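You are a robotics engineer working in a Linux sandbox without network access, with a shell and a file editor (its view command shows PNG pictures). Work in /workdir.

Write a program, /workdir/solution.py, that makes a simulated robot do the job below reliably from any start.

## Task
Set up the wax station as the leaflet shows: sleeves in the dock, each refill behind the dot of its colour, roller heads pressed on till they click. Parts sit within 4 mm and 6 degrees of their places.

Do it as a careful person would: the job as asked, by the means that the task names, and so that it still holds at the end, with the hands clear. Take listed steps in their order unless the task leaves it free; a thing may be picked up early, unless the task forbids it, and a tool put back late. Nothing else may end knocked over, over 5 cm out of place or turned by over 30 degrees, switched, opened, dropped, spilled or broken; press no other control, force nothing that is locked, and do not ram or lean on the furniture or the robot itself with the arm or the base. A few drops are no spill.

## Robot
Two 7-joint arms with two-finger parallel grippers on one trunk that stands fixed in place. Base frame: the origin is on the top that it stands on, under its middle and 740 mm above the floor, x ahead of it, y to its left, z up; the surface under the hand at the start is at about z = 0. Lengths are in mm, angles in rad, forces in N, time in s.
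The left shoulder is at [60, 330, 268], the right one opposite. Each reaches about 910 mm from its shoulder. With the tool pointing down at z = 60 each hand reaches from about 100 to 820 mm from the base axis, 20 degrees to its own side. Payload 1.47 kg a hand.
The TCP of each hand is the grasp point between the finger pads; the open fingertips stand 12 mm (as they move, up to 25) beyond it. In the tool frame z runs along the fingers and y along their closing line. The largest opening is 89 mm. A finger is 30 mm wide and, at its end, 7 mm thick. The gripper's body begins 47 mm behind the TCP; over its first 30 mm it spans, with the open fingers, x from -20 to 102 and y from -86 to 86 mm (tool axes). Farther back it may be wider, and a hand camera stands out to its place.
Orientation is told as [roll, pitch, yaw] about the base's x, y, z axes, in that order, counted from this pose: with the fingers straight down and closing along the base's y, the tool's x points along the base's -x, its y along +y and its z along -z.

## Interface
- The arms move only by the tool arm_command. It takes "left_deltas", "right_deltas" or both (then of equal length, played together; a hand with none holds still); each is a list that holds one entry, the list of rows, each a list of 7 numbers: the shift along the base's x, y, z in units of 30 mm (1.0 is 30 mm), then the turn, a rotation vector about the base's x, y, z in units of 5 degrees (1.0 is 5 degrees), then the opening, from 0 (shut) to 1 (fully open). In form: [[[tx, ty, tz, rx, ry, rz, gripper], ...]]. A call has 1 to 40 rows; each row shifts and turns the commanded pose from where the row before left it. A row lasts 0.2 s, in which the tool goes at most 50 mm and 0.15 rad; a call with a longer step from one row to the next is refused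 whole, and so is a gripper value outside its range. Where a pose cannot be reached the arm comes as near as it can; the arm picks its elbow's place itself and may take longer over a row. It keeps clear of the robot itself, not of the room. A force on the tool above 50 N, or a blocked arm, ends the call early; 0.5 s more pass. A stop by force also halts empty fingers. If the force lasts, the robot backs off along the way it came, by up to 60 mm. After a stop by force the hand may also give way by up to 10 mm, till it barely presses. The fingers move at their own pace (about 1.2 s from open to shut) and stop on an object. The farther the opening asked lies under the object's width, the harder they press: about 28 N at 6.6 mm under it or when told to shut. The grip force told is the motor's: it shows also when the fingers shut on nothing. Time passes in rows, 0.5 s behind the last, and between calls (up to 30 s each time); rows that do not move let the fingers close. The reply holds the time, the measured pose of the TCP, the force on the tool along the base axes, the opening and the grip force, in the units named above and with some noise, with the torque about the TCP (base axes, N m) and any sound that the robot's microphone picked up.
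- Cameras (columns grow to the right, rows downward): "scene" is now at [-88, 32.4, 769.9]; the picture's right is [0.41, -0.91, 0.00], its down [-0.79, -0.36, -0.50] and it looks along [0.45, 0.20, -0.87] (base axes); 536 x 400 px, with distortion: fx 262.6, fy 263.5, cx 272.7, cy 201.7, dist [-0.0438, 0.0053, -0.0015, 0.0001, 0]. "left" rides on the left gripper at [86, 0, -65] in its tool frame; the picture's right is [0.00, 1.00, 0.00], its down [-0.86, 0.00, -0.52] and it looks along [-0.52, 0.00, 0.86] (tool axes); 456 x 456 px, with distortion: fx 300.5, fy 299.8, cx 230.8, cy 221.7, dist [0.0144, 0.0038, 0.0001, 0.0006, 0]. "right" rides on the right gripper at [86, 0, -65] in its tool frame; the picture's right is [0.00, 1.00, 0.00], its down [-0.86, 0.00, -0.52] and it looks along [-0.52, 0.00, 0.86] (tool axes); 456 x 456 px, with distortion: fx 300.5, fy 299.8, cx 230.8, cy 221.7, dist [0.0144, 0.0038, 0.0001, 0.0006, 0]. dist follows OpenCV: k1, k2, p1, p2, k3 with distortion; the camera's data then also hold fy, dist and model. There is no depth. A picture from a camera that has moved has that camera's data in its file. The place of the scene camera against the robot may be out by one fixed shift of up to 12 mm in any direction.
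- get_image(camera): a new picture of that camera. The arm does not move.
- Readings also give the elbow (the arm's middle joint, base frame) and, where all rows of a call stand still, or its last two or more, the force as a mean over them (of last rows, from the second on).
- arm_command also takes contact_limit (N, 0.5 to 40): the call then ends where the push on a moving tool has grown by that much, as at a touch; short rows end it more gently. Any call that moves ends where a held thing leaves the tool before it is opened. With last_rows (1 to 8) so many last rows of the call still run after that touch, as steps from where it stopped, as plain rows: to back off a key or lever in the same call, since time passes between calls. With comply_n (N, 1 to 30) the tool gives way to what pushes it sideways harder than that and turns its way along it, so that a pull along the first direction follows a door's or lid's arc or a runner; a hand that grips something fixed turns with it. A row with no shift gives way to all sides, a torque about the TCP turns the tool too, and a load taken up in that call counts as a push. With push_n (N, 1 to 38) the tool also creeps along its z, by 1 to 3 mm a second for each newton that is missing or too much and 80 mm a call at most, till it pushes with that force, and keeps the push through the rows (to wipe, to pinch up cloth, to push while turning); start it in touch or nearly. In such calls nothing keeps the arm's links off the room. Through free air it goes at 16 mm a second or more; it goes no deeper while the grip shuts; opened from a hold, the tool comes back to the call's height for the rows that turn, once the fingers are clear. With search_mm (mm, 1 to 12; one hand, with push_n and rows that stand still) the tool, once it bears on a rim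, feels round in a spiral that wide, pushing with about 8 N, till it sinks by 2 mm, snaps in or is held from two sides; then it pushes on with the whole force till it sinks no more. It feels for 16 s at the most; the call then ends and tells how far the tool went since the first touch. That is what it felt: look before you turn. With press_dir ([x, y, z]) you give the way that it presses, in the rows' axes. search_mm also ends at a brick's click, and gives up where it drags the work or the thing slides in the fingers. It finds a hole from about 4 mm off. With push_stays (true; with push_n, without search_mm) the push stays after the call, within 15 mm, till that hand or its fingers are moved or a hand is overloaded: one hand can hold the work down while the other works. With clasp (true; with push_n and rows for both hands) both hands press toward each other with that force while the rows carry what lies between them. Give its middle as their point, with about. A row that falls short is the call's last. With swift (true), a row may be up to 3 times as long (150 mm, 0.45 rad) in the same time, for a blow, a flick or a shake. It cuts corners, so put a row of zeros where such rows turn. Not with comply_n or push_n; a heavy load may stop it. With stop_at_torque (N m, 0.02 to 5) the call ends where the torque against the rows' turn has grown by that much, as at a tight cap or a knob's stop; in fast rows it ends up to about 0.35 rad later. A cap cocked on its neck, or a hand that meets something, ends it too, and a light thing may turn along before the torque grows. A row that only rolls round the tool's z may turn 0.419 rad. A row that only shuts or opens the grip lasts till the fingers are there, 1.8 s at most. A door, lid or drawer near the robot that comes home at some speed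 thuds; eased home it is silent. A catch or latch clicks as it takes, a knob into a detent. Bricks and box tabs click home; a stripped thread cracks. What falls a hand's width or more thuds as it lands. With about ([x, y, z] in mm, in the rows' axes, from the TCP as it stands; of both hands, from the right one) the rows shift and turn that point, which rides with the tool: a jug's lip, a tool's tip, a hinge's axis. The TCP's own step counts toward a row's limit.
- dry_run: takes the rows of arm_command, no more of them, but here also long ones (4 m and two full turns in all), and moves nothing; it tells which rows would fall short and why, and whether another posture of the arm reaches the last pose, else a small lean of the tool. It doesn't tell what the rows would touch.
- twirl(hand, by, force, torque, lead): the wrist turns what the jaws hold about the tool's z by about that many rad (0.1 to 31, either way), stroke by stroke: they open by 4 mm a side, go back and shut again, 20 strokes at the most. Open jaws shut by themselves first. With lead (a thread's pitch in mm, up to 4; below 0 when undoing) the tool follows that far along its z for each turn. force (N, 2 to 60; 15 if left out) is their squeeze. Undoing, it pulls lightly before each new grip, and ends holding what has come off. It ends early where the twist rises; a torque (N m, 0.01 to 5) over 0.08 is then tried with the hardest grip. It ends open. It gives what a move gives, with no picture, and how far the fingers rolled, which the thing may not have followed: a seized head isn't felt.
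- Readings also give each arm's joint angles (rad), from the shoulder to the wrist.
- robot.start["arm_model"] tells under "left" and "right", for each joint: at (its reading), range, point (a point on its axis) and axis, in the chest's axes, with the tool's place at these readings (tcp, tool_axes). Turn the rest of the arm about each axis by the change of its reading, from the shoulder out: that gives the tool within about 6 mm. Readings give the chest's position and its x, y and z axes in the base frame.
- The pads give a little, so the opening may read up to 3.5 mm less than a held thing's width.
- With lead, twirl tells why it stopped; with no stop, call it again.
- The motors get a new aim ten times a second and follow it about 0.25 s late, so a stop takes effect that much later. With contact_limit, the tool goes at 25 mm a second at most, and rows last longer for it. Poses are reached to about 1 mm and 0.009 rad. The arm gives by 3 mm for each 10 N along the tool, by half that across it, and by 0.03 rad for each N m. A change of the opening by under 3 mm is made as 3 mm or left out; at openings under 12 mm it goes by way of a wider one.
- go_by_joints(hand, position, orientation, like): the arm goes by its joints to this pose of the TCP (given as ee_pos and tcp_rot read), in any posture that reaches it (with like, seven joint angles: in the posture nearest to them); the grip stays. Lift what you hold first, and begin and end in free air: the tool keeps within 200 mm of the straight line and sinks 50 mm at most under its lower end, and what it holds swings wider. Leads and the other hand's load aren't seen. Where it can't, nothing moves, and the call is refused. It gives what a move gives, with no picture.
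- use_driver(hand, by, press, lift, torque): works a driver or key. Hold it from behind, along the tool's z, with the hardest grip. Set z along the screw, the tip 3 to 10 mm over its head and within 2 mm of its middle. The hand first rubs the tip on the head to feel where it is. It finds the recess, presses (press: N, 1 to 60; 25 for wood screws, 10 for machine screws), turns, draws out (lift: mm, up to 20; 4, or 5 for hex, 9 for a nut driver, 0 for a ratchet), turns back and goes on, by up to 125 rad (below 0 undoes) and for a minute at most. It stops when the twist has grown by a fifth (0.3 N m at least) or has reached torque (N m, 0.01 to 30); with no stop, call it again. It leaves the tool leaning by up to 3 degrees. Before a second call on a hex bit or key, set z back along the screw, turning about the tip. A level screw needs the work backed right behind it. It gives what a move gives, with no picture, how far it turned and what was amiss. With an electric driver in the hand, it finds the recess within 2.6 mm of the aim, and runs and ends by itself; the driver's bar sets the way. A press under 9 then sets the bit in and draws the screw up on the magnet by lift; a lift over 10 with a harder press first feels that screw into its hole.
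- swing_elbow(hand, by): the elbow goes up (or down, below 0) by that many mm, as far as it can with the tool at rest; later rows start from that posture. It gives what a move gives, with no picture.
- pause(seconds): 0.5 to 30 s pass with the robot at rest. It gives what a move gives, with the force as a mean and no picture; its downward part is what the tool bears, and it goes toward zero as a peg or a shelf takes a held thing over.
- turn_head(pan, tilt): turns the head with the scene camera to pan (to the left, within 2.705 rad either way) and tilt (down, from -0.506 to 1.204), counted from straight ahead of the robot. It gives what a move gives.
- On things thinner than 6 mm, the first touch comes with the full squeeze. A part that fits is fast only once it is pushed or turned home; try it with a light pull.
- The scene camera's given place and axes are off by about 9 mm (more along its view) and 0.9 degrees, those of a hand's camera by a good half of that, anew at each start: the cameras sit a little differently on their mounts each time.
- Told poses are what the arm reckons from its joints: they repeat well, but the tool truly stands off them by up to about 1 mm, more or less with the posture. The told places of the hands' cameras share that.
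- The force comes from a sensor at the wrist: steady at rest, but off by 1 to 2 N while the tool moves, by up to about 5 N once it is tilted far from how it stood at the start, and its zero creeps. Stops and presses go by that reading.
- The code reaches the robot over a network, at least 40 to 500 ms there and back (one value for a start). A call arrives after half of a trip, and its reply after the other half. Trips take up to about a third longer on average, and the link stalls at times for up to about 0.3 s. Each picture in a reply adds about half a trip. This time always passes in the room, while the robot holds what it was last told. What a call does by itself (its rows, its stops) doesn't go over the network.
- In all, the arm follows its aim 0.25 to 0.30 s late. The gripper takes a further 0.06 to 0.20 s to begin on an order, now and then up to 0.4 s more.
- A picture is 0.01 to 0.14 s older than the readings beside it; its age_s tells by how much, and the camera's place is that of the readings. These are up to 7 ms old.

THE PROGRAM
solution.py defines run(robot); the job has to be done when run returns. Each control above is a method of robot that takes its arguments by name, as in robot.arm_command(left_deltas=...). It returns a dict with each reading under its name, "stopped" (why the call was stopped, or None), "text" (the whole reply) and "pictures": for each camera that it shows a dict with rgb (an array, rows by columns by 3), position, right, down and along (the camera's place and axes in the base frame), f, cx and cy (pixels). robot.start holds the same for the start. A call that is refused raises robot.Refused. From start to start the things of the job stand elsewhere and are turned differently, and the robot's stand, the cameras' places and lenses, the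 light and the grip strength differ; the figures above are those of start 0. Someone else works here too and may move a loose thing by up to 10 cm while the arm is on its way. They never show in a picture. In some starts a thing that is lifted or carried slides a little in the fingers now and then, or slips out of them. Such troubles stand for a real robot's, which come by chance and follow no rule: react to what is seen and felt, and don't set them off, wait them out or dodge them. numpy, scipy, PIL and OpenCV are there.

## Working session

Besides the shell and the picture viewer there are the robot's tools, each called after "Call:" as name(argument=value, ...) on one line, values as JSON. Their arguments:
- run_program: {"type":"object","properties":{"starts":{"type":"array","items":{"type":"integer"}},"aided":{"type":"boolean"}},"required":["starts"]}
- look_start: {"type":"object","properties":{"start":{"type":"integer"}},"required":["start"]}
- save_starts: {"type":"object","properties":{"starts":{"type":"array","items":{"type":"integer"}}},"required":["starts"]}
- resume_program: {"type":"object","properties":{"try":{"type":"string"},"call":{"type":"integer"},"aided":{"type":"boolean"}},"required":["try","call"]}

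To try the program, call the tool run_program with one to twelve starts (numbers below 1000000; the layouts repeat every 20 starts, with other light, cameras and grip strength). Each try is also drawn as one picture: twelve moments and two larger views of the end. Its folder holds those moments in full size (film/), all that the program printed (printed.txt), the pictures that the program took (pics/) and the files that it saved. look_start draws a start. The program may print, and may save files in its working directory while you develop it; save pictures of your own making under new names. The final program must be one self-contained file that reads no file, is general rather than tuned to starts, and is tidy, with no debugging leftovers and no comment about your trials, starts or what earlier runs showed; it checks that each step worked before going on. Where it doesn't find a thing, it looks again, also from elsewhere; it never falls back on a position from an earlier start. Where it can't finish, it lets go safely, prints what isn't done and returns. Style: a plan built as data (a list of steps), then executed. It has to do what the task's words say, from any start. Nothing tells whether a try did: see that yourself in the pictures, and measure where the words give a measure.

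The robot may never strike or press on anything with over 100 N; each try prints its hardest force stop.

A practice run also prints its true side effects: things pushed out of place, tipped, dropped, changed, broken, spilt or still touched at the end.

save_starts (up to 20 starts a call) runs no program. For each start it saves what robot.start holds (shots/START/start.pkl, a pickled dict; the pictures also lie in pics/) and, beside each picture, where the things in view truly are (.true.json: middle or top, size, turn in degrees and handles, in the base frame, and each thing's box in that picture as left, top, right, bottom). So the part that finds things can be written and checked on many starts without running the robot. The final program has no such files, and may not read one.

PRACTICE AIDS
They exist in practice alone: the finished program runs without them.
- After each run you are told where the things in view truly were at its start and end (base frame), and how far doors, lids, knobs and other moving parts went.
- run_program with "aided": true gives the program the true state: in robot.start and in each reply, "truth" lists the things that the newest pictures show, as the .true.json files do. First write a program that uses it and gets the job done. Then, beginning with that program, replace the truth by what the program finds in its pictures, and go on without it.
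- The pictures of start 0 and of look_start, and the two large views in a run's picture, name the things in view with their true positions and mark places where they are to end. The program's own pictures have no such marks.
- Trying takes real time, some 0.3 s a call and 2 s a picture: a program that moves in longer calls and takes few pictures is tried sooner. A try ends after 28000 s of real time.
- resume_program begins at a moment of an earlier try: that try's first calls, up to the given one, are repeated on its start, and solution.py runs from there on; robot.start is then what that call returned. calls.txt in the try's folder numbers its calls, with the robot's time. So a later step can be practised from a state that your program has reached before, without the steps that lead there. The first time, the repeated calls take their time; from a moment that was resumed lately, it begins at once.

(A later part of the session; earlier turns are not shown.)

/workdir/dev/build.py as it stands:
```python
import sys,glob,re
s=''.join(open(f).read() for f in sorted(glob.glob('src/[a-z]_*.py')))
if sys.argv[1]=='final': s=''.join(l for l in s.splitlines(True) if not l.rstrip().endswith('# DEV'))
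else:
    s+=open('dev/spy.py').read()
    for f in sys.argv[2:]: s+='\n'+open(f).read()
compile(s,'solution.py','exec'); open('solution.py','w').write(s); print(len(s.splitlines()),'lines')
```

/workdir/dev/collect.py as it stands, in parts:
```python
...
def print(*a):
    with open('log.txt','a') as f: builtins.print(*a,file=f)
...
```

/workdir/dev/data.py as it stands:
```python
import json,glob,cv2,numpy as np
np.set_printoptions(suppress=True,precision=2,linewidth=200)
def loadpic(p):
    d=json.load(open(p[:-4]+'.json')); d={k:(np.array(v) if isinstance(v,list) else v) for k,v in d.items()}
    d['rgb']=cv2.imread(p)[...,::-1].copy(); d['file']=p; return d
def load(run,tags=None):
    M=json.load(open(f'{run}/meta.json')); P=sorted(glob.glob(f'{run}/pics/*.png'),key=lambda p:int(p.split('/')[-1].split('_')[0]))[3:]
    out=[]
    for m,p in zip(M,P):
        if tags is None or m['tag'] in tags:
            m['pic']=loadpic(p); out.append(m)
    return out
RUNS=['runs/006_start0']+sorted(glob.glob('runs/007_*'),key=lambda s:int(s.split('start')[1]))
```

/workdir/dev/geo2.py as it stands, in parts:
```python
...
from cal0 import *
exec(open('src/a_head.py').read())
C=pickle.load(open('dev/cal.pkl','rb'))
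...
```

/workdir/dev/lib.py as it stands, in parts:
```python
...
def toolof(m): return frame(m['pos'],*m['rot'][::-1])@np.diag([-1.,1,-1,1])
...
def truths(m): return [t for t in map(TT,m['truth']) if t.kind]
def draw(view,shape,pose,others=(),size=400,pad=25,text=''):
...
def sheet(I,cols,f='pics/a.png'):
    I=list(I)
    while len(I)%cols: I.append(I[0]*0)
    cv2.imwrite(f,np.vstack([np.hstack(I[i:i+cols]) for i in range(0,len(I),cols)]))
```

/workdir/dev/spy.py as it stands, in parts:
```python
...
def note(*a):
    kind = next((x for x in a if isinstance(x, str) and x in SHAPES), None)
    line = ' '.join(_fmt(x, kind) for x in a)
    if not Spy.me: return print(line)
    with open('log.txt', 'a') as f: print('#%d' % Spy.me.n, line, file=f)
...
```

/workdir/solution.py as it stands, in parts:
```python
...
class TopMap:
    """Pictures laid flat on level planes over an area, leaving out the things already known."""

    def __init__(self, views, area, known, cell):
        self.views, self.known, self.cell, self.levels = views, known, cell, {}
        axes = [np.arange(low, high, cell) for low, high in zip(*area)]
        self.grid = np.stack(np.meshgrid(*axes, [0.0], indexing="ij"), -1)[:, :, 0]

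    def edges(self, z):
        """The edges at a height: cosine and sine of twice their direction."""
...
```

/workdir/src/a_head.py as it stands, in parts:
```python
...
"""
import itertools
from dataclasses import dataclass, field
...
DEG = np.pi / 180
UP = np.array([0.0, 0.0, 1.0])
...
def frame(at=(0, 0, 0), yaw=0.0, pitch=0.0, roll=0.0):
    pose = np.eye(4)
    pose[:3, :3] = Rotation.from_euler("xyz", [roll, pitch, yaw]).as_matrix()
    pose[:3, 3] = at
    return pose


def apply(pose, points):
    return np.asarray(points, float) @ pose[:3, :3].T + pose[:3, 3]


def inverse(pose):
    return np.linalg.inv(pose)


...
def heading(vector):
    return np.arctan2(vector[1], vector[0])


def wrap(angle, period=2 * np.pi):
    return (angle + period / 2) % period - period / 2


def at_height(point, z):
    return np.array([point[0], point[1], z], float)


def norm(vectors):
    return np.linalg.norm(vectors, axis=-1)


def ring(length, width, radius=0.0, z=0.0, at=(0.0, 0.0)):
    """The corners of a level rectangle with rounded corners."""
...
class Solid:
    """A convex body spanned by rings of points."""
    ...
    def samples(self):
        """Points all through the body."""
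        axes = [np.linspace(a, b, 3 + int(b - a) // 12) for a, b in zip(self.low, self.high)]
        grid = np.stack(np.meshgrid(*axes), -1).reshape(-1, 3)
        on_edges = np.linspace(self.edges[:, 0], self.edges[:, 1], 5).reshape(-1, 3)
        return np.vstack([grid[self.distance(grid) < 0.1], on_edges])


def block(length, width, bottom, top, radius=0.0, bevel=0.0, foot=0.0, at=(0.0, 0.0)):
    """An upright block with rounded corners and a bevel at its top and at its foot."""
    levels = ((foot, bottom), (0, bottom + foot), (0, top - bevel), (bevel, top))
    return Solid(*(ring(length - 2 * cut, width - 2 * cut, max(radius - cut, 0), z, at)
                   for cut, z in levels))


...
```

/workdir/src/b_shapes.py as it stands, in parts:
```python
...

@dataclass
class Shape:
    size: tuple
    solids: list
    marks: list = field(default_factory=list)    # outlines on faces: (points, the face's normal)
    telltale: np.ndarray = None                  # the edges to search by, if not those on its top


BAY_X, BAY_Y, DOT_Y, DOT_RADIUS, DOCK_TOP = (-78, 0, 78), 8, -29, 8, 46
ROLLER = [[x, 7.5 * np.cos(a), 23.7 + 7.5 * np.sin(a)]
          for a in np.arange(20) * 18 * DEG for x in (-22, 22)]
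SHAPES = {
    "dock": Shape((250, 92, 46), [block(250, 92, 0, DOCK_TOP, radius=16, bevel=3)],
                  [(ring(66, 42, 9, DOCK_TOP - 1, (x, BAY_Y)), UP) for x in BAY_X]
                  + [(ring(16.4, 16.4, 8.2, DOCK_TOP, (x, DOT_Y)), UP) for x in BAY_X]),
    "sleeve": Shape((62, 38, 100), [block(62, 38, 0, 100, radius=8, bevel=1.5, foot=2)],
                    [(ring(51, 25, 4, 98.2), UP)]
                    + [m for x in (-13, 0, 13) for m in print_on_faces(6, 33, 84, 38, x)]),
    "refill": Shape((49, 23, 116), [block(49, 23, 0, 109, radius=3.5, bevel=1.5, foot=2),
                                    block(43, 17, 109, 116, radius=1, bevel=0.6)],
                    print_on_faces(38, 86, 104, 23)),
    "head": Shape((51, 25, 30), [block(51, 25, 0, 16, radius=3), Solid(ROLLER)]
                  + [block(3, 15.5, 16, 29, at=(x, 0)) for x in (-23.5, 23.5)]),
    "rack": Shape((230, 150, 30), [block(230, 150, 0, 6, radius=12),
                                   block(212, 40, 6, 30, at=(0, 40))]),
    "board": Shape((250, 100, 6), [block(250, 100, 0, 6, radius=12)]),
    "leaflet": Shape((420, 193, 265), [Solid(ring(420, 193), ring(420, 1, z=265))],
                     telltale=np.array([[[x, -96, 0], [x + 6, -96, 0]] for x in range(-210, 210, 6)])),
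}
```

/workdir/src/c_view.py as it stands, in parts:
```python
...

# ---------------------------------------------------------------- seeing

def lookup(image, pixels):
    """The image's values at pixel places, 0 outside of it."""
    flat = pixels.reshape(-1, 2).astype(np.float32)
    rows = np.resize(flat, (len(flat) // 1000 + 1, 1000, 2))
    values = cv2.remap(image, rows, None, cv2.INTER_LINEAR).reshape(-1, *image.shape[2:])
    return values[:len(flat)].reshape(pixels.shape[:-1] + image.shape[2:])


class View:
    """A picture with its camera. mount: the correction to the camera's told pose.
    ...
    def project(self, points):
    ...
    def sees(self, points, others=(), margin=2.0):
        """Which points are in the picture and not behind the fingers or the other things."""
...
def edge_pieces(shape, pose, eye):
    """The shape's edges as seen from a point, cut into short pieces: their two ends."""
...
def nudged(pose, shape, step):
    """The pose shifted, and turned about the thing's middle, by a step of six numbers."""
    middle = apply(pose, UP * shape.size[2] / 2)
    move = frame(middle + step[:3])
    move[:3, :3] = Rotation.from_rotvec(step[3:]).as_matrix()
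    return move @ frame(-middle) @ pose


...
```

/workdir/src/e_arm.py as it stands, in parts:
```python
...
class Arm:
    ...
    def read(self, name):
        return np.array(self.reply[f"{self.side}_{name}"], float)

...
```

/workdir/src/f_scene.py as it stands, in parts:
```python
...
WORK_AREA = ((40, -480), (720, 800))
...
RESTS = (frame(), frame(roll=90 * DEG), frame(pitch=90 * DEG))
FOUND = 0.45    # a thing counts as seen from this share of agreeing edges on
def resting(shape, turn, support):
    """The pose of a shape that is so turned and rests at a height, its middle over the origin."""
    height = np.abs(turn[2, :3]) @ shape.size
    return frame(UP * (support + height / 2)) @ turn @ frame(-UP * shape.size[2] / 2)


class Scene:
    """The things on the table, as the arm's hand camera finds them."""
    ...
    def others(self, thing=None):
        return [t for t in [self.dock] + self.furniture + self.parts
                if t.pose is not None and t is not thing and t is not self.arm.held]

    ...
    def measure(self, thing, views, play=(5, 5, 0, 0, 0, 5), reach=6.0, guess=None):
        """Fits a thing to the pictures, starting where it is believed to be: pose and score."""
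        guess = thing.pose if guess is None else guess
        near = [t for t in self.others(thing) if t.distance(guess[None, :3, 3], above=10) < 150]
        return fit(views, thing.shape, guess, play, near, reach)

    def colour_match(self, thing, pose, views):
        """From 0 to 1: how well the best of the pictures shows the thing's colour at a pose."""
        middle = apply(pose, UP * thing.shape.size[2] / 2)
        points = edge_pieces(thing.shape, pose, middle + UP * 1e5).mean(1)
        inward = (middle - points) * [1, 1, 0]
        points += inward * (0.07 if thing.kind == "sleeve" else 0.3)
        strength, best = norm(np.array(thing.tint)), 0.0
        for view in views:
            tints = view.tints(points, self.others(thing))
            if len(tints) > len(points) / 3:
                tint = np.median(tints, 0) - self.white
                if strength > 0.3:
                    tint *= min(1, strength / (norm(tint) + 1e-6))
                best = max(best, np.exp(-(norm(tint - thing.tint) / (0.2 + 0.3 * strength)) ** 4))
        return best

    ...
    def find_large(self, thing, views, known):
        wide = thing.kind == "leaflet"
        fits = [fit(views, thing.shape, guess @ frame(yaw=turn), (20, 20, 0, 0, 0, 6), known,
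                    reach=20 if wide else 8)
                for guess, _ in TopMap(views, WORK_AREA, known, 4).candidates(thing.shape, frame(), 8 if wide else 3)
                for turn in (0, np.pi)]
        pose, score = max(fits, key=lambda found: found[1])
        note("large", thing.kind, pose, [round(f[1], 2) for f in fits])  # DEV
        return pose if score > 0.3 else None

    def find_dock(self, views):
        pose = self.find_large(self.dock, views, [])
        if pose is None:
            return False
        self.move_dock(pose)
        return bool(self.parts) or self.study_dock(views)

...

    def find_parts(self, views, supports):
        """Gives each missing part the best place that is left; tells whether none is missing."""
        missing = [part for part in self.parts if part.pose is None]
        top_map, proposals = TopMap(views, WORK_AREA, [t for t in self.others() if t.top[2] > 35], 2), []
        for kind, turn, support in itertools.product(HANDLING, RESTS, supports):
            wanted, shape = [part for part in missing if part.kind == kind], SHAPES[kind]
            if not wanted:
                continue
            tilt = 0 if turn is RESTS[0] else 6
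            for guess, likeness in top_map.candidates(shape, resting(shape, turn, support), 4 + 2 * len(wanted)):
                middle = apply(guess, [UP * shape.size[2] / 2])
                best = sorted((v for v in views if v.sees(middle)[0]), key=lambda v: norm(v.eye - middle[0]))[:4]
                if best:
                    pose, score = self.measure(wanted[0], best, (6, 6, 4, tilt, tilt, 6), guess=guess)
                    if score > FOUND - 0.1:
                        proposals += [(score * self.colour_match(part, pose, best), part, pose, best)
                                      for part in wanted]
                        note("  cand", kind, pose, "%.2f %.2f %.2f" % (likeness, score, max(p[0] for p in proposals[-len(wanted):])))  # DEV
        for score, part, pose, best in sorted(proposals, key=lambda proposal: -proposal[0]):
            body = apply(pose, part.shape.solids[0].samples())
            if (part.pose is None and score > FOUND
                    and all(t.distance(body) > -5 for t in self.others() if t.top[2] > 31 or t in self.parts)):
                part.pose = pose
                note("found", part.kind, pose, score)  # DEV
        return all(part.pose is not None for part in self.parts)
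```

```bash
cd /workdir && python3 - <<'E'
s=open('src/c_view.py').read()
s="\n\n"+s[s.index("# ---------------------------------------------------------------- seeing"):]
open('src/c_view.py','w').write(s)
s=open('src/b_shapes.py').read()
s=s.replace('''    "sleeve": Shape''','''    "dot": Shape((16, 16, 0), [block(16.4, 16.4, -0.1, 0, radius=8.2)]),
    "sleeve": Shape''')
s+='''

@dataclass
class Handling:
    """How a kind of part is held, and how it sits on the thing that takes it."""
    depths: tuple    # how far the fingertips reach down from its top, the best first
    seat: float      # the height of its foot over the foot of the thing that takes it
    entry: float     # its way from the rim to the seat


HANDLING = {"sleeve": Handling((34, 25, 17), 18, 28),
            "refill": Handling((25,), 12, 88),
            "head": Handling((27, 22), 108, 8)}
WHITE, BEIGE = (0.0, 0.0), (0.05, 0.13)


@dataclass(eq=False)
class Thing:
    kind: str
    tint: tuple = None
    pose: np.ndarray = None      # None while it is not known
    seated: bool = False

    @property
    def shape(self):
        return SHAPES[self.kind]

    @property
    def middle(self):
        return apply(self.pose, UP * self.shape.size[2] / 2)

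    @property
    def corners(self):
        length, width, height = self.shape.size
        return apply(self.pose, np.vstack([ring(length, width), ring(length, width, z=height)]))

    @property
    def top(self):
        return at_height(self.middle, self.corners[:, 2].max())

    @property
    def upright(self):
        return self.pose[2, 2] > np.cos(8 * DEG)

    def distance(self, points, above=-1.0):
        """How near the points come to those of its solids that rise above a height."""
        local = apply(inverse(self.pose), points)
        return min((s.distance(local).min() for s in self.shape.solids if s.high[2] > above),
                   default=np.inf)


# ---------------------------------------------------------------- the hand, in the tool's frame

TOOL_DOWN = np.diag([-1.0, 1.0, -1.0, 1.0])
OPEN = 88.8
CAMERA, CLEAR_SIGHT = np.array([86, 0, -65]), np.array([-0.35, 0, 0.937])
HAND_BODY = [block(122, 60, -100, -47, at=(41, 0)), block(100, 110, -260, -77, radius=30)]


def fingertip(gap):
    """How far the fingertips stand beyond the TCP: they swing on links of 55 mm."""
    return np.sqrt(55 ** 2 - (gap / 2 - 9) ** 2) - 30.5


@functools.cache
def finger_solids(gap):
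    def slab(side, thickness, z, inner=gap / 2):
        return ring(30, thickness, z=z, at=(0, side * (inner + thickness / 2)))

    tip = fingertip(gap)
    return [solid for side in (-1, 1) for solid in (
        Solid(slab(side, 7, tip), slab(side, 7, tip - 18)),
        Solid(slab(side, 12, tip - 18), slab(side, 12, tip - 39)),
        Solid(slab(side, 18, tip - 39), slab(side, 75, -47, inner=10)))]


@functools.cache
def hand_points(gap):
    return np.vstack([solid.samples() for solid in finger_solids(gap) + HAND_BODY])


def tool_pose(at, yaw, pitch=0.0):
    return frame(at, yaw, pitch) @ TOOL_DOWN


def tool_angles(tool):
    """Yaw, pitch and roll."""
    return Rotation.from_matrix((tool @ TOOL_DOWN)[:3, :3]).as_euler("xyz")[::-1].copy()
'''
open('src/b_shapes.py','w').write(s)
s=open('src/a_head.py').read().replace("import itertools","import functools\nimport itertools");open('src/a_head.py','w').write(s)
E
cat > dev/t7.py <<'E'
exec(open('dev/lib.py').read()); exec(open('dev/spy.py').read())
class A: held=None
for run in RUNS[:1]+RUNS[11:12]:
    t0=time.time()
    S=Scene(A()); mk=lambda m:View(m['pic'],S.mount,[(s,toolof(m)) for s in finger_solids(89)])
    V=[mk(m) for m in load(run,['survey'])]; Cv=[mk(m) for m in load(run,['calib'])]
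    MOUNT_LOOKS=MOUNT_LOOKS[:5]; S.look=lambda t:Cv.pop()
    print(S.find_dock(V))
    for t in S.furniture: t.pose=S.find_large(t,V,S.others())
    print(S.find_parts(V,(4,)),time.time()-t0)
E
python3 dev/build.py dev && python3 -c "import solution" && python3 dev/t7.py | awk '!/cand/ || $NF>0.42'
```

```text
1051 lines
large dock <372.5 195.1 0.0 y-72.7 t0> [0.56, 0.39, 0.41, 0.31, 0.43, 0.32]
calib 17 0.17 <366.4 193.5 0.0 y-72.9 t0> <6.5 -1.5 2.1 y-0.1 t0>
calib 17 0.17 <366.4 193.5 0.0 y-72.9 t0> <6.4 -1.5 2.0 y-0.1 t0>
calib 17 0.17 <366.4 193.5 0.0 y-72.9 t0> <6.4 -1.5 2.1 y-0.1 t0>
dots [0.24 1.24 -0.70 0.18 0.61 -0.51] [-0.10 -0.03]
True
large rack <320.6 -90.6 0.0 y-89.9 t0> [0.65, 0.59, 0.4, 0.35, 0.4, 0.39]
large board <320.6 470.5 0.0 y-90.0 t0> [0.84, 0.85, 0.73, 0.73, 0.61, 0.61]
large leaflet <574.5 220.5 0.0 y-93.0 t0> [0.75, 0.74, 0.27, 0.26, 0.56, 0.59, 0.27, 0.28, 0.24, 0.26, 0.28, 0.28, 0.74, 0.74, 0.63, 0.64]
  cand sleeve <320.7 382.4 5.2 y90.1 t0> 0.58 0.75 0.75
  cand sleeve <304.7 477.2 7.3 y85.4 t0> 0.50 0.78 0.78
  cand sleeve <307.3 587.0 3.3 y79.1 t0> 0.49 0.86 0.86
  cand sleeve <306.4 581.3 3.7 y79.5 t0> 0.30 0.68 0.68
  cand sleeve <347.4 253.1 -6.5 y107.5 t0> 0.29 0.54 0.54
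  cand sleeve <320.7 388.6 5.4 y90.3 t0> 0.27 0.60 0.60
  cand sleeve <320.6 374.2 7.5 y-89.6 t0> 0.25 0.57 0.57
  cand sleeve <356.8 -102.7 19.8 y0.1 t89> 0.21 0.54 0.48
  cand sleeve <287.9 545.5 24.3 y170.3 t91> 0.18 0.46 0.46
  cand sleeve <357.9 -14.1 29.8 y-1.9 t99> 0.17 0.46 0.45
  cand sleeve <279.1 -72.3 14.3 y180.0 t86> 0.17 0.43 0.43
  cand sleeve <304.8 407.5 21.4 y179.8 t87> 0.17 0.44 0.44
  cand sleeve <319.3 343.7 32.9 y135.1 t89> 0.37 0.44 0.44
  cand sleeve <345.6 478.8 34.5 y4.1 t90> 0.32 0.61 0.55
  cand sleeve <345.0 540.8 36.8 y-49.6 t89> 0.31 0.51 0.48
  cand sleeve <314.4 633.7 27.5 y-144.0 t86> 0.30 0.50 0.50
  cand sleeve <318.3 436.5 37.7 y60.1 t94> 0.29 0.45 0.45
  cand sleeve <352.2 263.3 35.4 y98.1 t92> 0.29 0.64 0.64
  cand sleeve <361.9 -115.9 32.1 y39.3 t88> 0.29 0.60 0.51
  cand refill <361.4 -89.1 4.1 y89.5 t0> 0.47 0.68 0.68
  cand refill <361.8 -16.2 3.5 y87.9 t0> 0.46 0.51 0.51
  cand refill <362.1 -162.5 5.7 y-92.5 t0> 0.43 0.69 0.68
  cand refill <361.4 -7.6 5.8 y97.7 t0> 0.31 0.49 0.49
  cand head <280.6 -10.1 3.3 y90.2 t0> 0.39 0.78 0.78
  cand head <280.7 -91.6 8.1 y89.9 t0> 0.37 0.72 0.72
  cand head <281.0 -170.5 7.8 y90.3 t0> 0.36 0.80 0.80
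  cand head <320.2 606.6 15.5 y-100.8 t91> 0.27 0.61 0.48
  cand head <299.9 -171.4 14.5 y-95.2 t84> 0.26 0.45 0.45
  cand head <296.7 552.3 17.1 y173.8 t90> 0.26 0.53 0.49
  cand head <299.3 -11.1 17.1 y-88.4 t75> 0.25 0.50 0.50
  cand head <321.2 615.6 12.6 y-100.8 t88> 0.23 0.62 0.49
  cand head <300.5 573.4 30.7 y-65.2 t92> 0.27 0.60 0.44
  cand head <296.9 590.7 28.5 y176.3 t95> 0.23 0.56 0.43
found sleeve <307.3 587.0 3.3 y79.1 t0> 0.86
found head <281.0 -170.5 7.8 y90.3 t0> 0.80
found sleeve <304.7 477.2 7.3 y85.4 t0> 0.78
found head <280.6 -10.1 3.3 y90.2 t0> 0.78
found sleeve <320.7 382.4 5.2 y90.1 t0> 0.75
found head <280.7 -91.6 8.1 y89.9 t0> 0.72
found refill <362.1 -162.5 5.7 y-92.5 t0> 0.68
found refill <361.4 -89.1 4.1 y89.5 t0> 0.68
found refill <361.8 -16.2 3.5 y87.9 t0> 0.51
True 35.97953414916992
large dock <273.1 193.9 0.0 y-89.0 t0> [0.51, 0.36, 0.35, 0.24, 0.34, 0.26]
calib 20 0.23 <277.9 196.2 0.0 y-88.5 t0> <-5.0 2.6 -7.3 y0.2 t0>
calib 20 0.23 <277.9 196.2 0.0 y-88.5 t0> <-5.0 2.6 -7.2 y0.2 t0>
calib 20 0.23 <277.9 196.2 0.0 y-88.5 t0> <-5.0 2.6 -7.2 y0.2 t0>
dots [0.27 1.06 -0.52 0.16 0.50 -0.41] [0.01 0.02]
True
large rack <251.4 -103.1 0.0 y-77.6 t0> [0.71, 0.59, 0.24, 0.18, 0.42, 0.37]
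large board <220.5 470.1 0.0 y90.0 t0> [0.67, 0.67, 0.55, 0.55, 0.5, 0.5]
large leaflet <480.4 155.5 -0.0 y-94.2 t0> [0.64, 0.63, 0.29, 0.28, 0.27, 0.23, 0.42, 0.43, 0.31, 0.3, 0.44, 0.44, 0.27, 0.27, 0.41, 0.4]
  cand sleeve <220.9 382.1 5.7 y89.8 t0> 0.60 0.78 0.78
  cand sleeve <221.2 470.3 6.7 y89.8 t0> 0.56 0.79 0.79
  cand sleeve <231.4 553.6 4.5 y56.0 t0> 0.51 0.83 0.83
  cand sleeve <220.6 388.2 5.1 y-89.8 t0> 0.28 0.53 0.53
  cand sleeve <306.2 -165.0 6.6 y102.6 t0> 0.28 0.52 0.51
  cand sleeve <293.0 190.0 -3.0 y92.1 t0> 0.28 0.55 0.55
  cand sleeve <252.0 466.9 4.8 y91.0 t0> 0.27 0.52 0.52
  cand sleeve <296.7 -105.7 19.5 y12.3 t83> 0.20 0.46 0.46
  cand sleeve <287.3 220.6 35.4 y-105.9 t89> 0.36 0.56 0.56
  cand sleeve <290.3 91.2 37.0 y-160.2 t91> 0.36 0.61 0.61
  cand sleeve <290.7 114.8 37.5 y-50.6 t90> 0.35 0.61 0.61
  cand sleeve <291.6 76.6 39.1 y-153.0 t91> 0.34 0.60 0.60
  cand sleeve <290.9 213.3 35.9 y-51.2 t93> 0.32 0.61 0.61
  cand sleeve <254.2 98.8 29.5 y158.3 t89> 0.31 0.64 0.64
  cand refill <289.9 -92.8 4.2 y102.0 t0> 0.50 0.73 0.63
  cand refill <305.8 -164.6 5.1 y102.1 t0> 0.46 0.82 0.82
  cand refill <275.2 -24.8 8.5 y102.3 t0> 0.40 0.79 0.79
  cand head <212.9 -111.9 6.5 y102.5 t0> 0.38 0.69 0.69
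  cand head <194.8 -33.6 3.9 y102.9 t0> 0.37 0.63 0.63
  cand head <230.3 -189.6 7.0 y102.8 t0> 0.37 0.73 0.73
  cand head <229.3 461.3 1.9 y90.2 t0> 0.24 0.44 0.43
  cand head <249.0 -187.9 17.1 y-82.1 t89> 0.25 0.46 0.46
  cand head <165.9 -30.8 8.6 y97.7 t90> 0.25 0.47 0.46
  cand head <231.3 -107.6 17.8 y-78.3 t77> 0.25 0.66 0.66
  cand head <214.2 -29.9 17.4 y-75.4 t77> 0.24 0.56 0.56
  cand head <294.6 -109.5 27.2 y-114.6 t87> 0.26 0.63 0.53
  cand head <234.5 518.9 36.0 y-70.4 t94> 0.25 0.47 0.46
  cand head <253.3 555.9 29.6 y-140.3 t94> 0.24 0.53 0.52
  cand head <263.4 574.1 29.2 y96.7 t94> 0.23 0.55 0.55
found sleeve <231.4 553.6 4.5 y56.0 t0> 0.83
found refill <305.8 -164.6 5.1 y102.1 t0> 0.82
found sleeve <221.2 470.3 6.7 y89.8 t0> 0.79
found refill <275.2 -24.8 8.5 y102.3 t0> 0.79
found sleeve <220.9 382.1 5.7 y89.8 t0> 0.78
found head <230.3 -189.6 7.0 y102.8 t0> 0.73
found head <212.9 -111.9 6.5 y102.5 t0> 0.69
found refill <289.9 -92.8 4.2 y102.0 t0> 0.63
found head <194.8 -33.6 3.9 y102.9 t0> 0.63
True 36.113566637039185
```

```bash
cd /workdir && python3 -m cProfile -s tottime dev/t7.py | grep -A18 'function calls'; OMP_NUM_THREADS=1 OPENBLAS_NUM_THREADS=1 python3 dev/t7.py | grep True; nproc; cat /sys/fs/cgroup/cpu.max; python3 -c "import cv2;print(cv2.getNumThreads())"
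```

```text
         5492959 function calls (5476596 primitive calls) in 74.697 seconds

   Ordered by: internal time

   ncalls  tottime  percall  cumtime  percall filename:lineno(function)
     8640   60.387    0.007   60.387    0.007 {filter2D}
   185052    2.322    0.000    2.322    0.000 {method 'reduce' of 'numpy.ufunc' objects}
      240    1.409    0.006   66.617    0.278 d_search.py:28(candidates)
    32548    0.994    0.000    2.203    0.000 c_view.py:30(project)
    36545    0.967    0.000    2.022    0.000 a_head.py:87(hides)
   116820    0.711    0.000    0.737    0.000 a_head.py:29(apply)
      214    0.673    0.003    0.673    0.003 {method 'argmax' of 'numpy.ndarray' objects}
     2024    0.493    0.000    4.062    0.002 c_view.py:81(find_edges)
     3064    0.489    0.000    0.489    0.000 {remap}
      440    0.385    0.001    5.024    0.011 c_view.py:116(fit)
     4320    0.380    0.000    3.850    0.001 d_search.py:11(edges)
     3718    0.346    0.000    3.197    0.001 c_view.py:42(sees)
    65814    0.335    0.000    0.735    0.000 _linalg.py:557(inv)
   107923    0.318    0.000    0.318    0.000 _methods.py:98(_clip)
True
True 36.32080149650574
True
True 35.72778058052063
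2
2cat: /sys/fs/cgroup/cpu.max: No such file or directory
```

```bash
cd /workdir && cat > src/d_search.py <<'E'


class TopMap:
    """Pictures laid flat on level planes over an area, leaving out the things already known."""
    DIRECTIONS = 12

    def __init__(self, views, area, known, cell):
        self.views, self.known, self.cell, self.levels = views, known, cell, {}
        axes = [np.arange(low, high, cell) for low, high in zip(*area)]
        self.grid = np.stack(np.meshgrid(*axes, [0.0], indexing="ij"), -1)[:, :, 0]

    def edges(self, z):
        """For each direction, a map of how well the edges at this height agree with it."""
        if z not in self.levels:
            total = count = 0
            points = self.grid + UP * z
            for view in self.views:
                flat = lookup(view.tone, view.project(points))
                seen = view.sees(points[1::3, 1::3], self.known).astype(np.float32)
                seen = cv2.resize(seen, flat.shape[1::-1]) > 0.99
                slope = np.gradient(flat, axis=0) + 1j * np.gradient(flat, axis=1)
                total = total + seen * (slope ** 2).sum(2) / (norm(slope) ** 2 + 0.03 ** 2)
                count = count + seen
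            turns = np.exp(-2j * np.pi * np.arange(self.DIRECTIONS) / self.DIRECTIONS)
            maps = [(-total * turn / (count + 0.5)).real.astype(np.float32) for turn in turns]
            self.levels[z] = [cv2.GaussianBlur(m, (0, 0), 0.6) - cv2.blur(m, (15, 15)) / 2 for m in maps]
        return self.levels[z]

    def candidates(self, shape, rest, count):
        """The likeliest poses of a shape that rests in the given way."""
        pieces = edge_pieces(shape, rest, UP * 1e5) if shape.telltale is None else shape.telltale
        middle, along = pieces.mean(1), pieces[:, 1] - pieces[:, 0]
        top = round(middle[:, 2].max())
        levels = top + np.round((middle[:, 2] - top) / 7) * 7
        yaws = np.arange(0, 360, 6 if shape.size[0] < 100 else 3) * DEG
        rows, columns = self.grid.shape[:2]
        half = int(norm(middle[:, :2]).max() / self.cell) + 2
        votes = np.zeros((len(yaws), rows + 2 * half, columns + 2 * half), np.float32)
        for vote, yaw in zip(votes, yaws):
            cells = half - np.round(apply(frame(yaw=yaw), middle)[:, :2] / self.cell).astype(int)
            ways = np.round((heading(along.T) + yaw) / np.pi * self.DIRECTIONS).astype(int)
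            for (i, j), way, z, length in zip(cells, ways % self.DIRECTIONS, levels, norm(along).tolist()):
                vote[i:i + rows, j:j + columns] += length * self.edges(z)[way]
        votes = votes[:, half:-half, half:-half].copy()
        for _ in range(count):
            k, i, j = np.unravel_index(votes.argmax(), votes.shape)
            yield frame(self.grid[i, j], yaws[k]) @ rest
            alike = np.abs(wrap(yaws - yaws[k], np.pi)) < 20 * DEG
            votes[alike, max(i - 4, 0):i + 5, max(j - 4, 0):j + 5] = -np.inf
E
python3 - <<'E'
s=open('src/f_scene.py').read()
s=s.replace("for guess, _ in TopMap","for guess in TopMap")
s=s[:s.index("    def find_parts")]+'''    def appraise(self, part, guess, views):
        """Fits a part near a guess: how well it agrees in edges, colour and room, and the pose."""
        shape, others = part.shape, self.others(part)
        body = apply(guess, shape.solids[0].samples())
        if any(t.distance(body) < -6 for t in others if t.kind not in ("rack", "board")):
            return 0.0, guess
        middle = body.mean(0, keepdims=True)
        views = sorted((v for v in views if v.sees(middle)[0]), key=lambda v: norm(v.eye - middle[0]))[:4]
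        if not views:
            return 0.0, guess
        tilt = 0 if guess[2, 2] > 0.9 else 5
        pose, score = self.measure(part, views, (6, 6, 3, tilt, tilt, 6), guess=guess)
        in_sight = max(view.sees(body, others).mean() for view in views)
        return score * self.colour_match(part, pose, views) * min(1, in_sight / 0.5), pose

    def find_parts(self, views, supports):
        """Gives each missing part the best place that is left; tells whether none is missing."""
        missing = [part for part in self.parts if part.pose is None]
        top_map = TopMap(views, WORK_AREA, [t for t in self.others() if t.kind not in ("rack", "board")], 2)
        offers = []
        for kind, turn, support in itertools.product(HANDLING, RESTS, supports):
            wanted, shape = [part for part in missing if part.kind == kind], SHAPES[kind]
            flips = (0,) if turn is RESTS[0] else (0, np.pi)
            count = (4 + 2 * len(wanted)) // len(flips)
            for guess in top_map.candidates(shape, resting(shape, turn, support), count) if wanted else ():
                offers += [(*self.appraise(part, nudged(guess, shape, np.r_[0, 0, 0, UP * flip]), views), part)
                           for part in {part.tint: part for part in wanted}.values() for flip in flips]
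        while offers := sorted((o for o in offers if o[0] > FOUND), key=lambda offer: offer[0]):
            before, guess, like = offers.pop()
            part = next((p for p in missing if (p.kind, p.tint) == (like.kind, like.tint)), None)
            if part:
                score, pose = self.appraise(part, guess, views)
                if score < before - 0.05:
                    offers.append((score, pose, part))
                else:
                    part.pose = pose
                    missing.remove(part)
                    note("found", part.kind, pose, score)  # DEV
        return not missing
'''
open('src/f_scene.py','w').write(s)
s=open('dev/t7.py').read()
s=s.replace("RUNS[:1]+RUNS[11:12]","RUNS[int(sys.argv[1])::2]").replace("    print(S.find_dock(V))","    L=[]; note=lambda *a:L.append('%s%s %.2f'%(a[1][0],'' if a[2][2,2]>.9 else '_',a[3])) if a[0]=='found' else 0\n    S.find_dock(V); FOUND=.3; S.parts+=[Thing(p.kind,p.tint) for p in S.parts[:3]]").replace("print(S.find_parts(V,(4,)),time.time()-t0)","print(run[-7:],S.find_parts(V,(4,)),'%.0fs'%(time.time()-t0),*L); FOUND=.45")
open('dev/t7.py','w').write(s)
E
python3 dev/t7.py 0 & python3 dev/t7.py 1; wait
```

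```text
_start1 False 14s h 0.80 s 0.77 s 0.79 s 0.75 r 0.72 h 0.68 r 0.73 h 0.66 r 0.57 h_ 0.43 s_ 0.42
_start3 False 13s s 0.87 s 0.82 r 0.78 h 0.78 s 0.82 h 0.77 h 0.70 r 0.68 r 0.61
_start7 False 13s s 0.81 h 0.75 h 0.73 s 0.71 r 0.73 h 0.67 r 0.64 s 0.65 r 0.52
start11 False 14s s 0.85 h 0.83 s 0.77 h 0.77 s 0.79 r 0.73 h 0.74 r 0.72 r 0.63
start14 False 13s s 0.80 s 0.77 h 0.75 s 0.71 h 0.69 h 0.69 r 0.66 r 0.64 r 0.57 s_ 0.37
start17 False 14s s 0.83 r 0.83 r 0.82 s 0.79 s 0.78 h 0.73 h 0.69 r 0.63 h 0.63 h_ 0.38
_start0 False 13s s 0.86 s 0.78 h 0.77 h 0.81 s 0.74 h 0.72 r 0.66 r 0.66 s_ 0.64 r 0.51 h_ 0.29
_start2 False 13s s 0.86 s 0.73 s 0.77 h 0.71 h 0.71 r 0.63 h 0.64 r 0.51 s 0.53 h_ 0.29
_start4 False 14s s 0.87 s 0.81 s 0.80 h 0.75 r 0.75 h 0.73 r 0.72 h 0.71 r 0.62 h_ 0.37
start10 False 13s r 0.87 s 0.84 s 0.83 s 0.87 h 0.78 h 0.74 h 0.75 r 0.61 r 0.62 s_ 0.44 h_ 0.30
start12 False 14s s 0.78 h 0.76 r 0.76 s 0.74 h 0.70 s 0.78 h 0.68 r 0.64 r 0.55 s_ 0.41
start16 False 14s r 0.81 s 0.80 s 0.76 s 0.73 h 0.70 h 0.65 h 0.63 r 0.63 r 0.67 h_ 0.47 s 0.34
start18 False 11s s 0.80 s 0.78 r 0.77 s 0.77 h_ 0.70 r 0.68 h 0.63 h 0.60 r 0.55 h_ 0.42 s 0.40
```

```bash
cd /workdir && cat > dev/t8.py <<'E'
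exec(open('dev/lib.py').read()); exec(open('dev/spy.py').read())
class A: held=None
I=[]
for run in (RUNS[0],RUNS[2],RUNS[12],RUNS[10]):
    S=Scene(A()); mk=lambda m:View(m['pic'],S.mount,[(s,toolof(m)) for s in finger_solids(89)])
    M=load(run,['survey']); V=[mk(m) for m in M]; Cv=[mk(m) for m in load(run,['calib'])]; T=[t for m in M for t in truths(m)]
    MOUNT_LOOKS=MOUNT_LOOKS[:5]; S.look=lambda t:Cv.pop(); note=lambda *a:0
    S.find_dock(V); S.parts+=[Thing(p.kind,p.tint) for p in S.parts[:3]]
    for t in S.furniture: t.pose=S.find_large(t,V,S.others())
    S.find_parts(V,(4,))
    for p in S.parts:
        if p.pose is not None and (not p.upright or min(norm(p.pose[:2,3]-t.pose[:2,3]) for t in T)>6):
            v=min(V,key=lambda v:norm(v.eye-p.middle)); I.append(draw(v,p.shape,p.pose,S.others(p),size=300,text=run[-7:]+p.kind)); print(p.middle)
sheet(I,4)
E
python3 dev/t8.py; python3 dev/build.py dev && python3 -c "import solution"
```

```text
[347.14 528.5   37.06]
[ 233.45 -109.77   18.99]
[ 225.1  -252.18   30.44]
[218.08 -12.58  21.19]
1063 lines
```

View /workdir/pics/a.png

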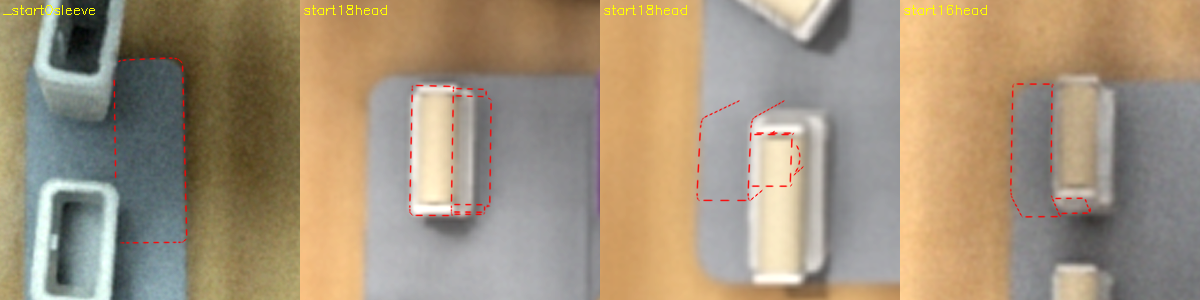

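```bash
cd /workdir && python3 - <<'E'
s=open('src/f_scene.py').read()
a=s.index("        middle = apply(pose, UP * thing.shape.size[2] / 2)\n        points = edge_pieces"); b=s.index("        strength, best")
s=s[:a]+'''        solid = thing.shape.solids[1 if thing.kind == "head" else 0]
        middle = apply(pose, (solid.low + solid.high) / 2)
        points = edge_pieces(Shape(thing.shape.size, [solid]), pose, middle + UP * 1e5).mean(1)
        points += (middle - points) * [1, 1, 0] * (0.12 if thing.kind == "sleeve" else 0.5)
'''+s[b:]
s=s.replace("(0.2 + 0.3 * strength)","(0.12 + 0.35 * max(strength - 0.15, 0))")
s=s.replace("return score * self.colour_match(part, pose, views) * min(1, in_sight / 0.5), pose","score *= self.colour_match(part, pose, views) * min(1, in_sight / 0.5)\n        return score * (0.9 if tilt else 1), pose")
open('src/f_scene.py','w').write(s)
s=open('src/b_shapes.py').read().replace("(0.0, 0.0), (0.05, 0.13)","(0.01, 0.02), (0.07, 0.21)");open('src/b_shapes.py','w').write(s)
E
python3 dev/t7.py 0 & python3 dev/t7.py 1; wait; python3 dev/build.py dev && python3 -c "import solution"
```

```text
_start1 False 13s h 0.80 s 0.76 s 0.79 s 0.75 r 0.72 r 0.73 h 0.66 h 0.66 r 0.57
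_start3 False 13s s 0.86 r 0.78 h 0.78 h 0.76 h 0.70 r 0.68 s 0.68 r 0.61 s 0.48 h_ 0.27
_start7 False 13s s 0.81 h 0.75 h 0.73 s 0.70 r 0.73 h 0.67 r 0.64 s 0.64 r 0.52 h_ 0.29
start11 False 13s s 0.85 h 0.83 h 0.76 r 0.74 h 0.75 r 0.72 s 0.71 s 0.66 r 0.63 h_ 0.28
start14 False 12s s 0.80 h 0.74 s 0.71 h 0.69 h 0.68 r 0.66 s 0.65 r 0.64 r 0.57
start17 False 13s s 0.83 r 0.83 r 0.82 s 0.79 s 0.78 h 0.71 h 0.68 r 0.63 h 0.62 h_ 0.41
_start0 False 13s s 0.86 s 0.78 h 0.77 h 0.80 s 0.74 h 0.72 r 0.66 r 0.66 r 0.51 h_ 0.31
_start2 False 13s s 0.86 s 0.73 s 0.77 h 0.71 h 0.71 r 0.63 h 0.64 s 0.61 r 0.48 h_ 0.43
_start4 False 13s s 0.87 s 0.80 s 0.79 r 0.75 h 0.74 h 0.73 r 0.72 h 0.71 r 0.62 h_ 0.37
start10 False 13s r 0.87 s 0.84 s 0.83 s 0.87 h 0.74 h 0.77 h 0.74 r 0.61 r 0.62 s_ 0.39
start12 False 13s s 0.76 r 0.76 h 0.75 s 0.74 h 0.70 h 0.68 s 0.76 r 0.64 r 0.55 s_ 0.37
start16 False 13s r 0.81 s 0.74 s 0.70 s 0.70 h 0.69 h 0.65 s 0.64 h 0.63 r 0.67 h_ 0.46
start18 False 11s r 0.77 s 0.75 s 0.75 r 0.68 h 0.67 s 0.62 h 0.55 h 0.57 r 0.55 h_ 0.44 s 0.38
1064 lines
```

```bash
cd /workdir && sed -i 's/(0.12 + 0.35 \* max(strength - 0.15, 0))) \*\* 4/max(0.17, 0.5 * strength)) ** 3/; s/(0.12 if thing.kind == "sleeve"/(0.1 if thing.kind == "sleeve"/' src/f_scene.py && sed -i 's/(0.01, 0.02), (0.07, 0.21)/(0.01, 0.01), (0.07, 0.21)/' src/b_shapes.py && (python3 dev/t7.py 0 & python3 dev/t7.py 1; wait) | cut -c1-110; python3 dev/build.py dev && python3 -c "import solution"
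```

```text
_start1 False 14s h 0.79 s 0.77 s 0.79 s 0.75 r 0.72 r 0.72 h 0.65 h 0.65 r 0.57 s_ 0.33
_start3 False 14s s 0.87 r 0.78 h 0.77 s 0.76 h 0.76 h 0.70 r 0.68 s 0.70 r 0.61 h_ 0.26
_start7 False 14s s 0.81 h 0.75 h 0.72 s 0.70 r 0.73 h 0.67 r 0.64 s 0.64 r 0.52 h_ 0.29
start11 False 13s s 0.85 h 0.82 h 0.76 s 0.75 r 0.73 h 0.74 r 0.72 s 0.74 r 0.63 h_ 0.28
start14 False 13s s 0.80 s 0.74 h 0.73 s 0.69 h 0.68 r 0.66 h 0.67 r 0.64 r 0.57 s_ 0.32
start17 False 13s s 0.83 r 0.83 r 0.82 s 0.79 s 0.78 h 0.70 h 0.68 r 0.64 h 0.62 h_ 0.40
_start0 False 14s s 0.86 s 0.78 h 0.76 h 0.79 s 0.74 h 0.72 r 0.66 r 0.66 r 0.51 s_ 0.48 h_ 0.31
_start2 False 14s s 0.86 s 0.73 s 0.77 h 0.71 h 0.71 r 0.63 h 0.64 s 0.61 r 0.48 h_ 0.43
_start4 False 14s s 0.87 s 0.81 s 0.80 r 0.74 h 0.73 h 0.72 r 0.72 h 0.71 r 0.62 h_ 0.37
start10 False 12s r 0.87 s 0.84 s 0.83 s 0.87 h 0.74 h 0.76 h 0.73 r 0.61 r 0.62 s_ 0.39
start12 False 13s s 0.77 r 0.76 s 0.74 h 0.74 h 0.69 s 0.77 h 0.67 r 0.64 r 0.55 s_ 0.37
start16 False 13s r 0.81 s 0.78 s 0.73 s 0.72 h 0.68 h 0.65 h 0.63 s 0.64 r 0.67 h_ 0.45
start18 False 11s s 0.77 r 0.77 s 0.74 s 0.76 r 0.68 h 0.67 r 0.55 h 0.54 h 0.56 h_ 0.44 s 0.39
1064 lines
```

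Call:
run_program(starts=[2], aided=true)

```text
start 2: the program crashed; ended at 169 s after 106 calls; force stops 0; side effects: wax heater0 is still touched; picture: runs/009_start2/film.png
truly, at the start (base frame, mm): wax heater dock middle [349.0, 135.0, 23.0], turned -91.0 degrees; heater sleeve middle [308.0, 540.0, 56.0], turned 38.0 degrees; honey wax refill middle [360.0, -140.0, 66.0], turned -90.0 degrees; heater sleeve middle [320.0, 420.0, 56.0], turned -90.0 degrees; aloe wax refill middle [360.0, -212.0, 66.0], turned -90.0 degrees; heater sleeve middle [320.0, 332.0, 56.0], turned -90.0 degrees; berry wax refill middle [360.0, -68.0, 66.0], turned -90.0 degrees; roller head middle [280.0, -60.0, 21.0], turned -90.0 degrees; roller head middle [280.0, -140.0, 21.0], turned -90.0 degrees; roller head middle [298.0, -235.0, 21.0], turned 76.0 degrees; wax station leaflet middle [582.0, 129.0, 133.0], turned -92.0 degrees; wax refill board middle [320.0, -140.0, 15.0], turned -90.0 degrees
truly, at the end (base frame, mm): wax heater dock middle [349.0, 130.0, 23.0], turned -91.0 degrees; heater sleeve middle [360.0, 205.0, 70.0], turned -91.0 degrees; honey wax refill middle [360.0, -140.0, 66.0], turned -90.0 degrees; heater sleeve middle [357.0, 111.0, 168.0], turned -101.0 degrees; aloe wax refill middle [360.0, -212.0, 66.0], turned -90.0 degrees; heater sleeve middle [357.0, 129.0, 68.0], turned -92.0 degrees; berry wax refill middle [360.0, -68.0, 66.0], turned -90.0 degrees; roller head middle [280.0, -60.0, 21.0], turned -90.0 degrees; roller head middle [280.0, -140.0, 21.0], turned -90.0 degrees; roller head middle [298.0, -235.0, 21.0], turned 76.0 degrees; wax station leaflet middle [582.0, 129.0, 133.0], turned -92.0 degrees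; wax refill board middle [320.0, -140.0, 15.0], turned -90.0 degrees; heater sleeve board middle [320.0, 420.0, 3.0], turned -90.0 degrees
Traceback (most recent call last):
  File "solution.py", line 798, in do
    return self.attempt(step)
           ~~~~~~~~~~~~^^^^^^
  File "solution.py", line 809, in attempt
    self.insert(part, step, grasp)
    ~~~~~~~~~~~^^^^^^^^^^^^^^^^^^^
  File "solution.py", line 938, in insert
    scene.travel(shifted(self.home_tool(step), UP * (entry + 22)))
    ~~~~~~~~~~~~^^^^^^^^^^^^^^^^^^^^^^^^^^^^^^^^^^^^^^^^^^^^^^^^^^
  File "solution.py", line 597, in travel
    arm.travel(goal, height)
    ~~~~~~~~~~^^^^^^^^^^^^^^
  File "solution.py", line 537, in travel
    self.move(*stops, goal)
    ~~~~~~~~~^^^^^^^^^^^^^^
  File "solution.py", line 516, in move
    raise Setback("the arm does not reach there")
<run_path>.Setback: the arm does not reach there

During handling of the above exception, another exception occurred:

Traceback (most recent call last):
  File "solution.py", line 1014, in run
    reason = worker.do(step)
  File "solution.py", line 802, in do
    self.let_go()
    ~~~~~~~~~~~^^
  File "solution.py", line 994, in let_go
    self.release(max(arm.opening, arm.gap + 10))
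    ~~~~~~~~~~~~^^^^^^^^^^^^^^^^^^^^^^^^^^^^^^^^
  File "solution.py", line 973, in release
    arm.move(shifted(arm.tool, UP * max(CRUISE - arm.at[2], 45)), pace=20)
    ~~~~~~~~^^^^^^^^^^^^^^^^^^^^^^^^^^^^^^^^^^^^^^^^^^^^^^^^^^^^^^^^^^^^^^
  File "solution.py", line 514, in move
    raise Setback("the arm was stopped on its way")
<run_path>.Setback: the arm was stopped on its way
```

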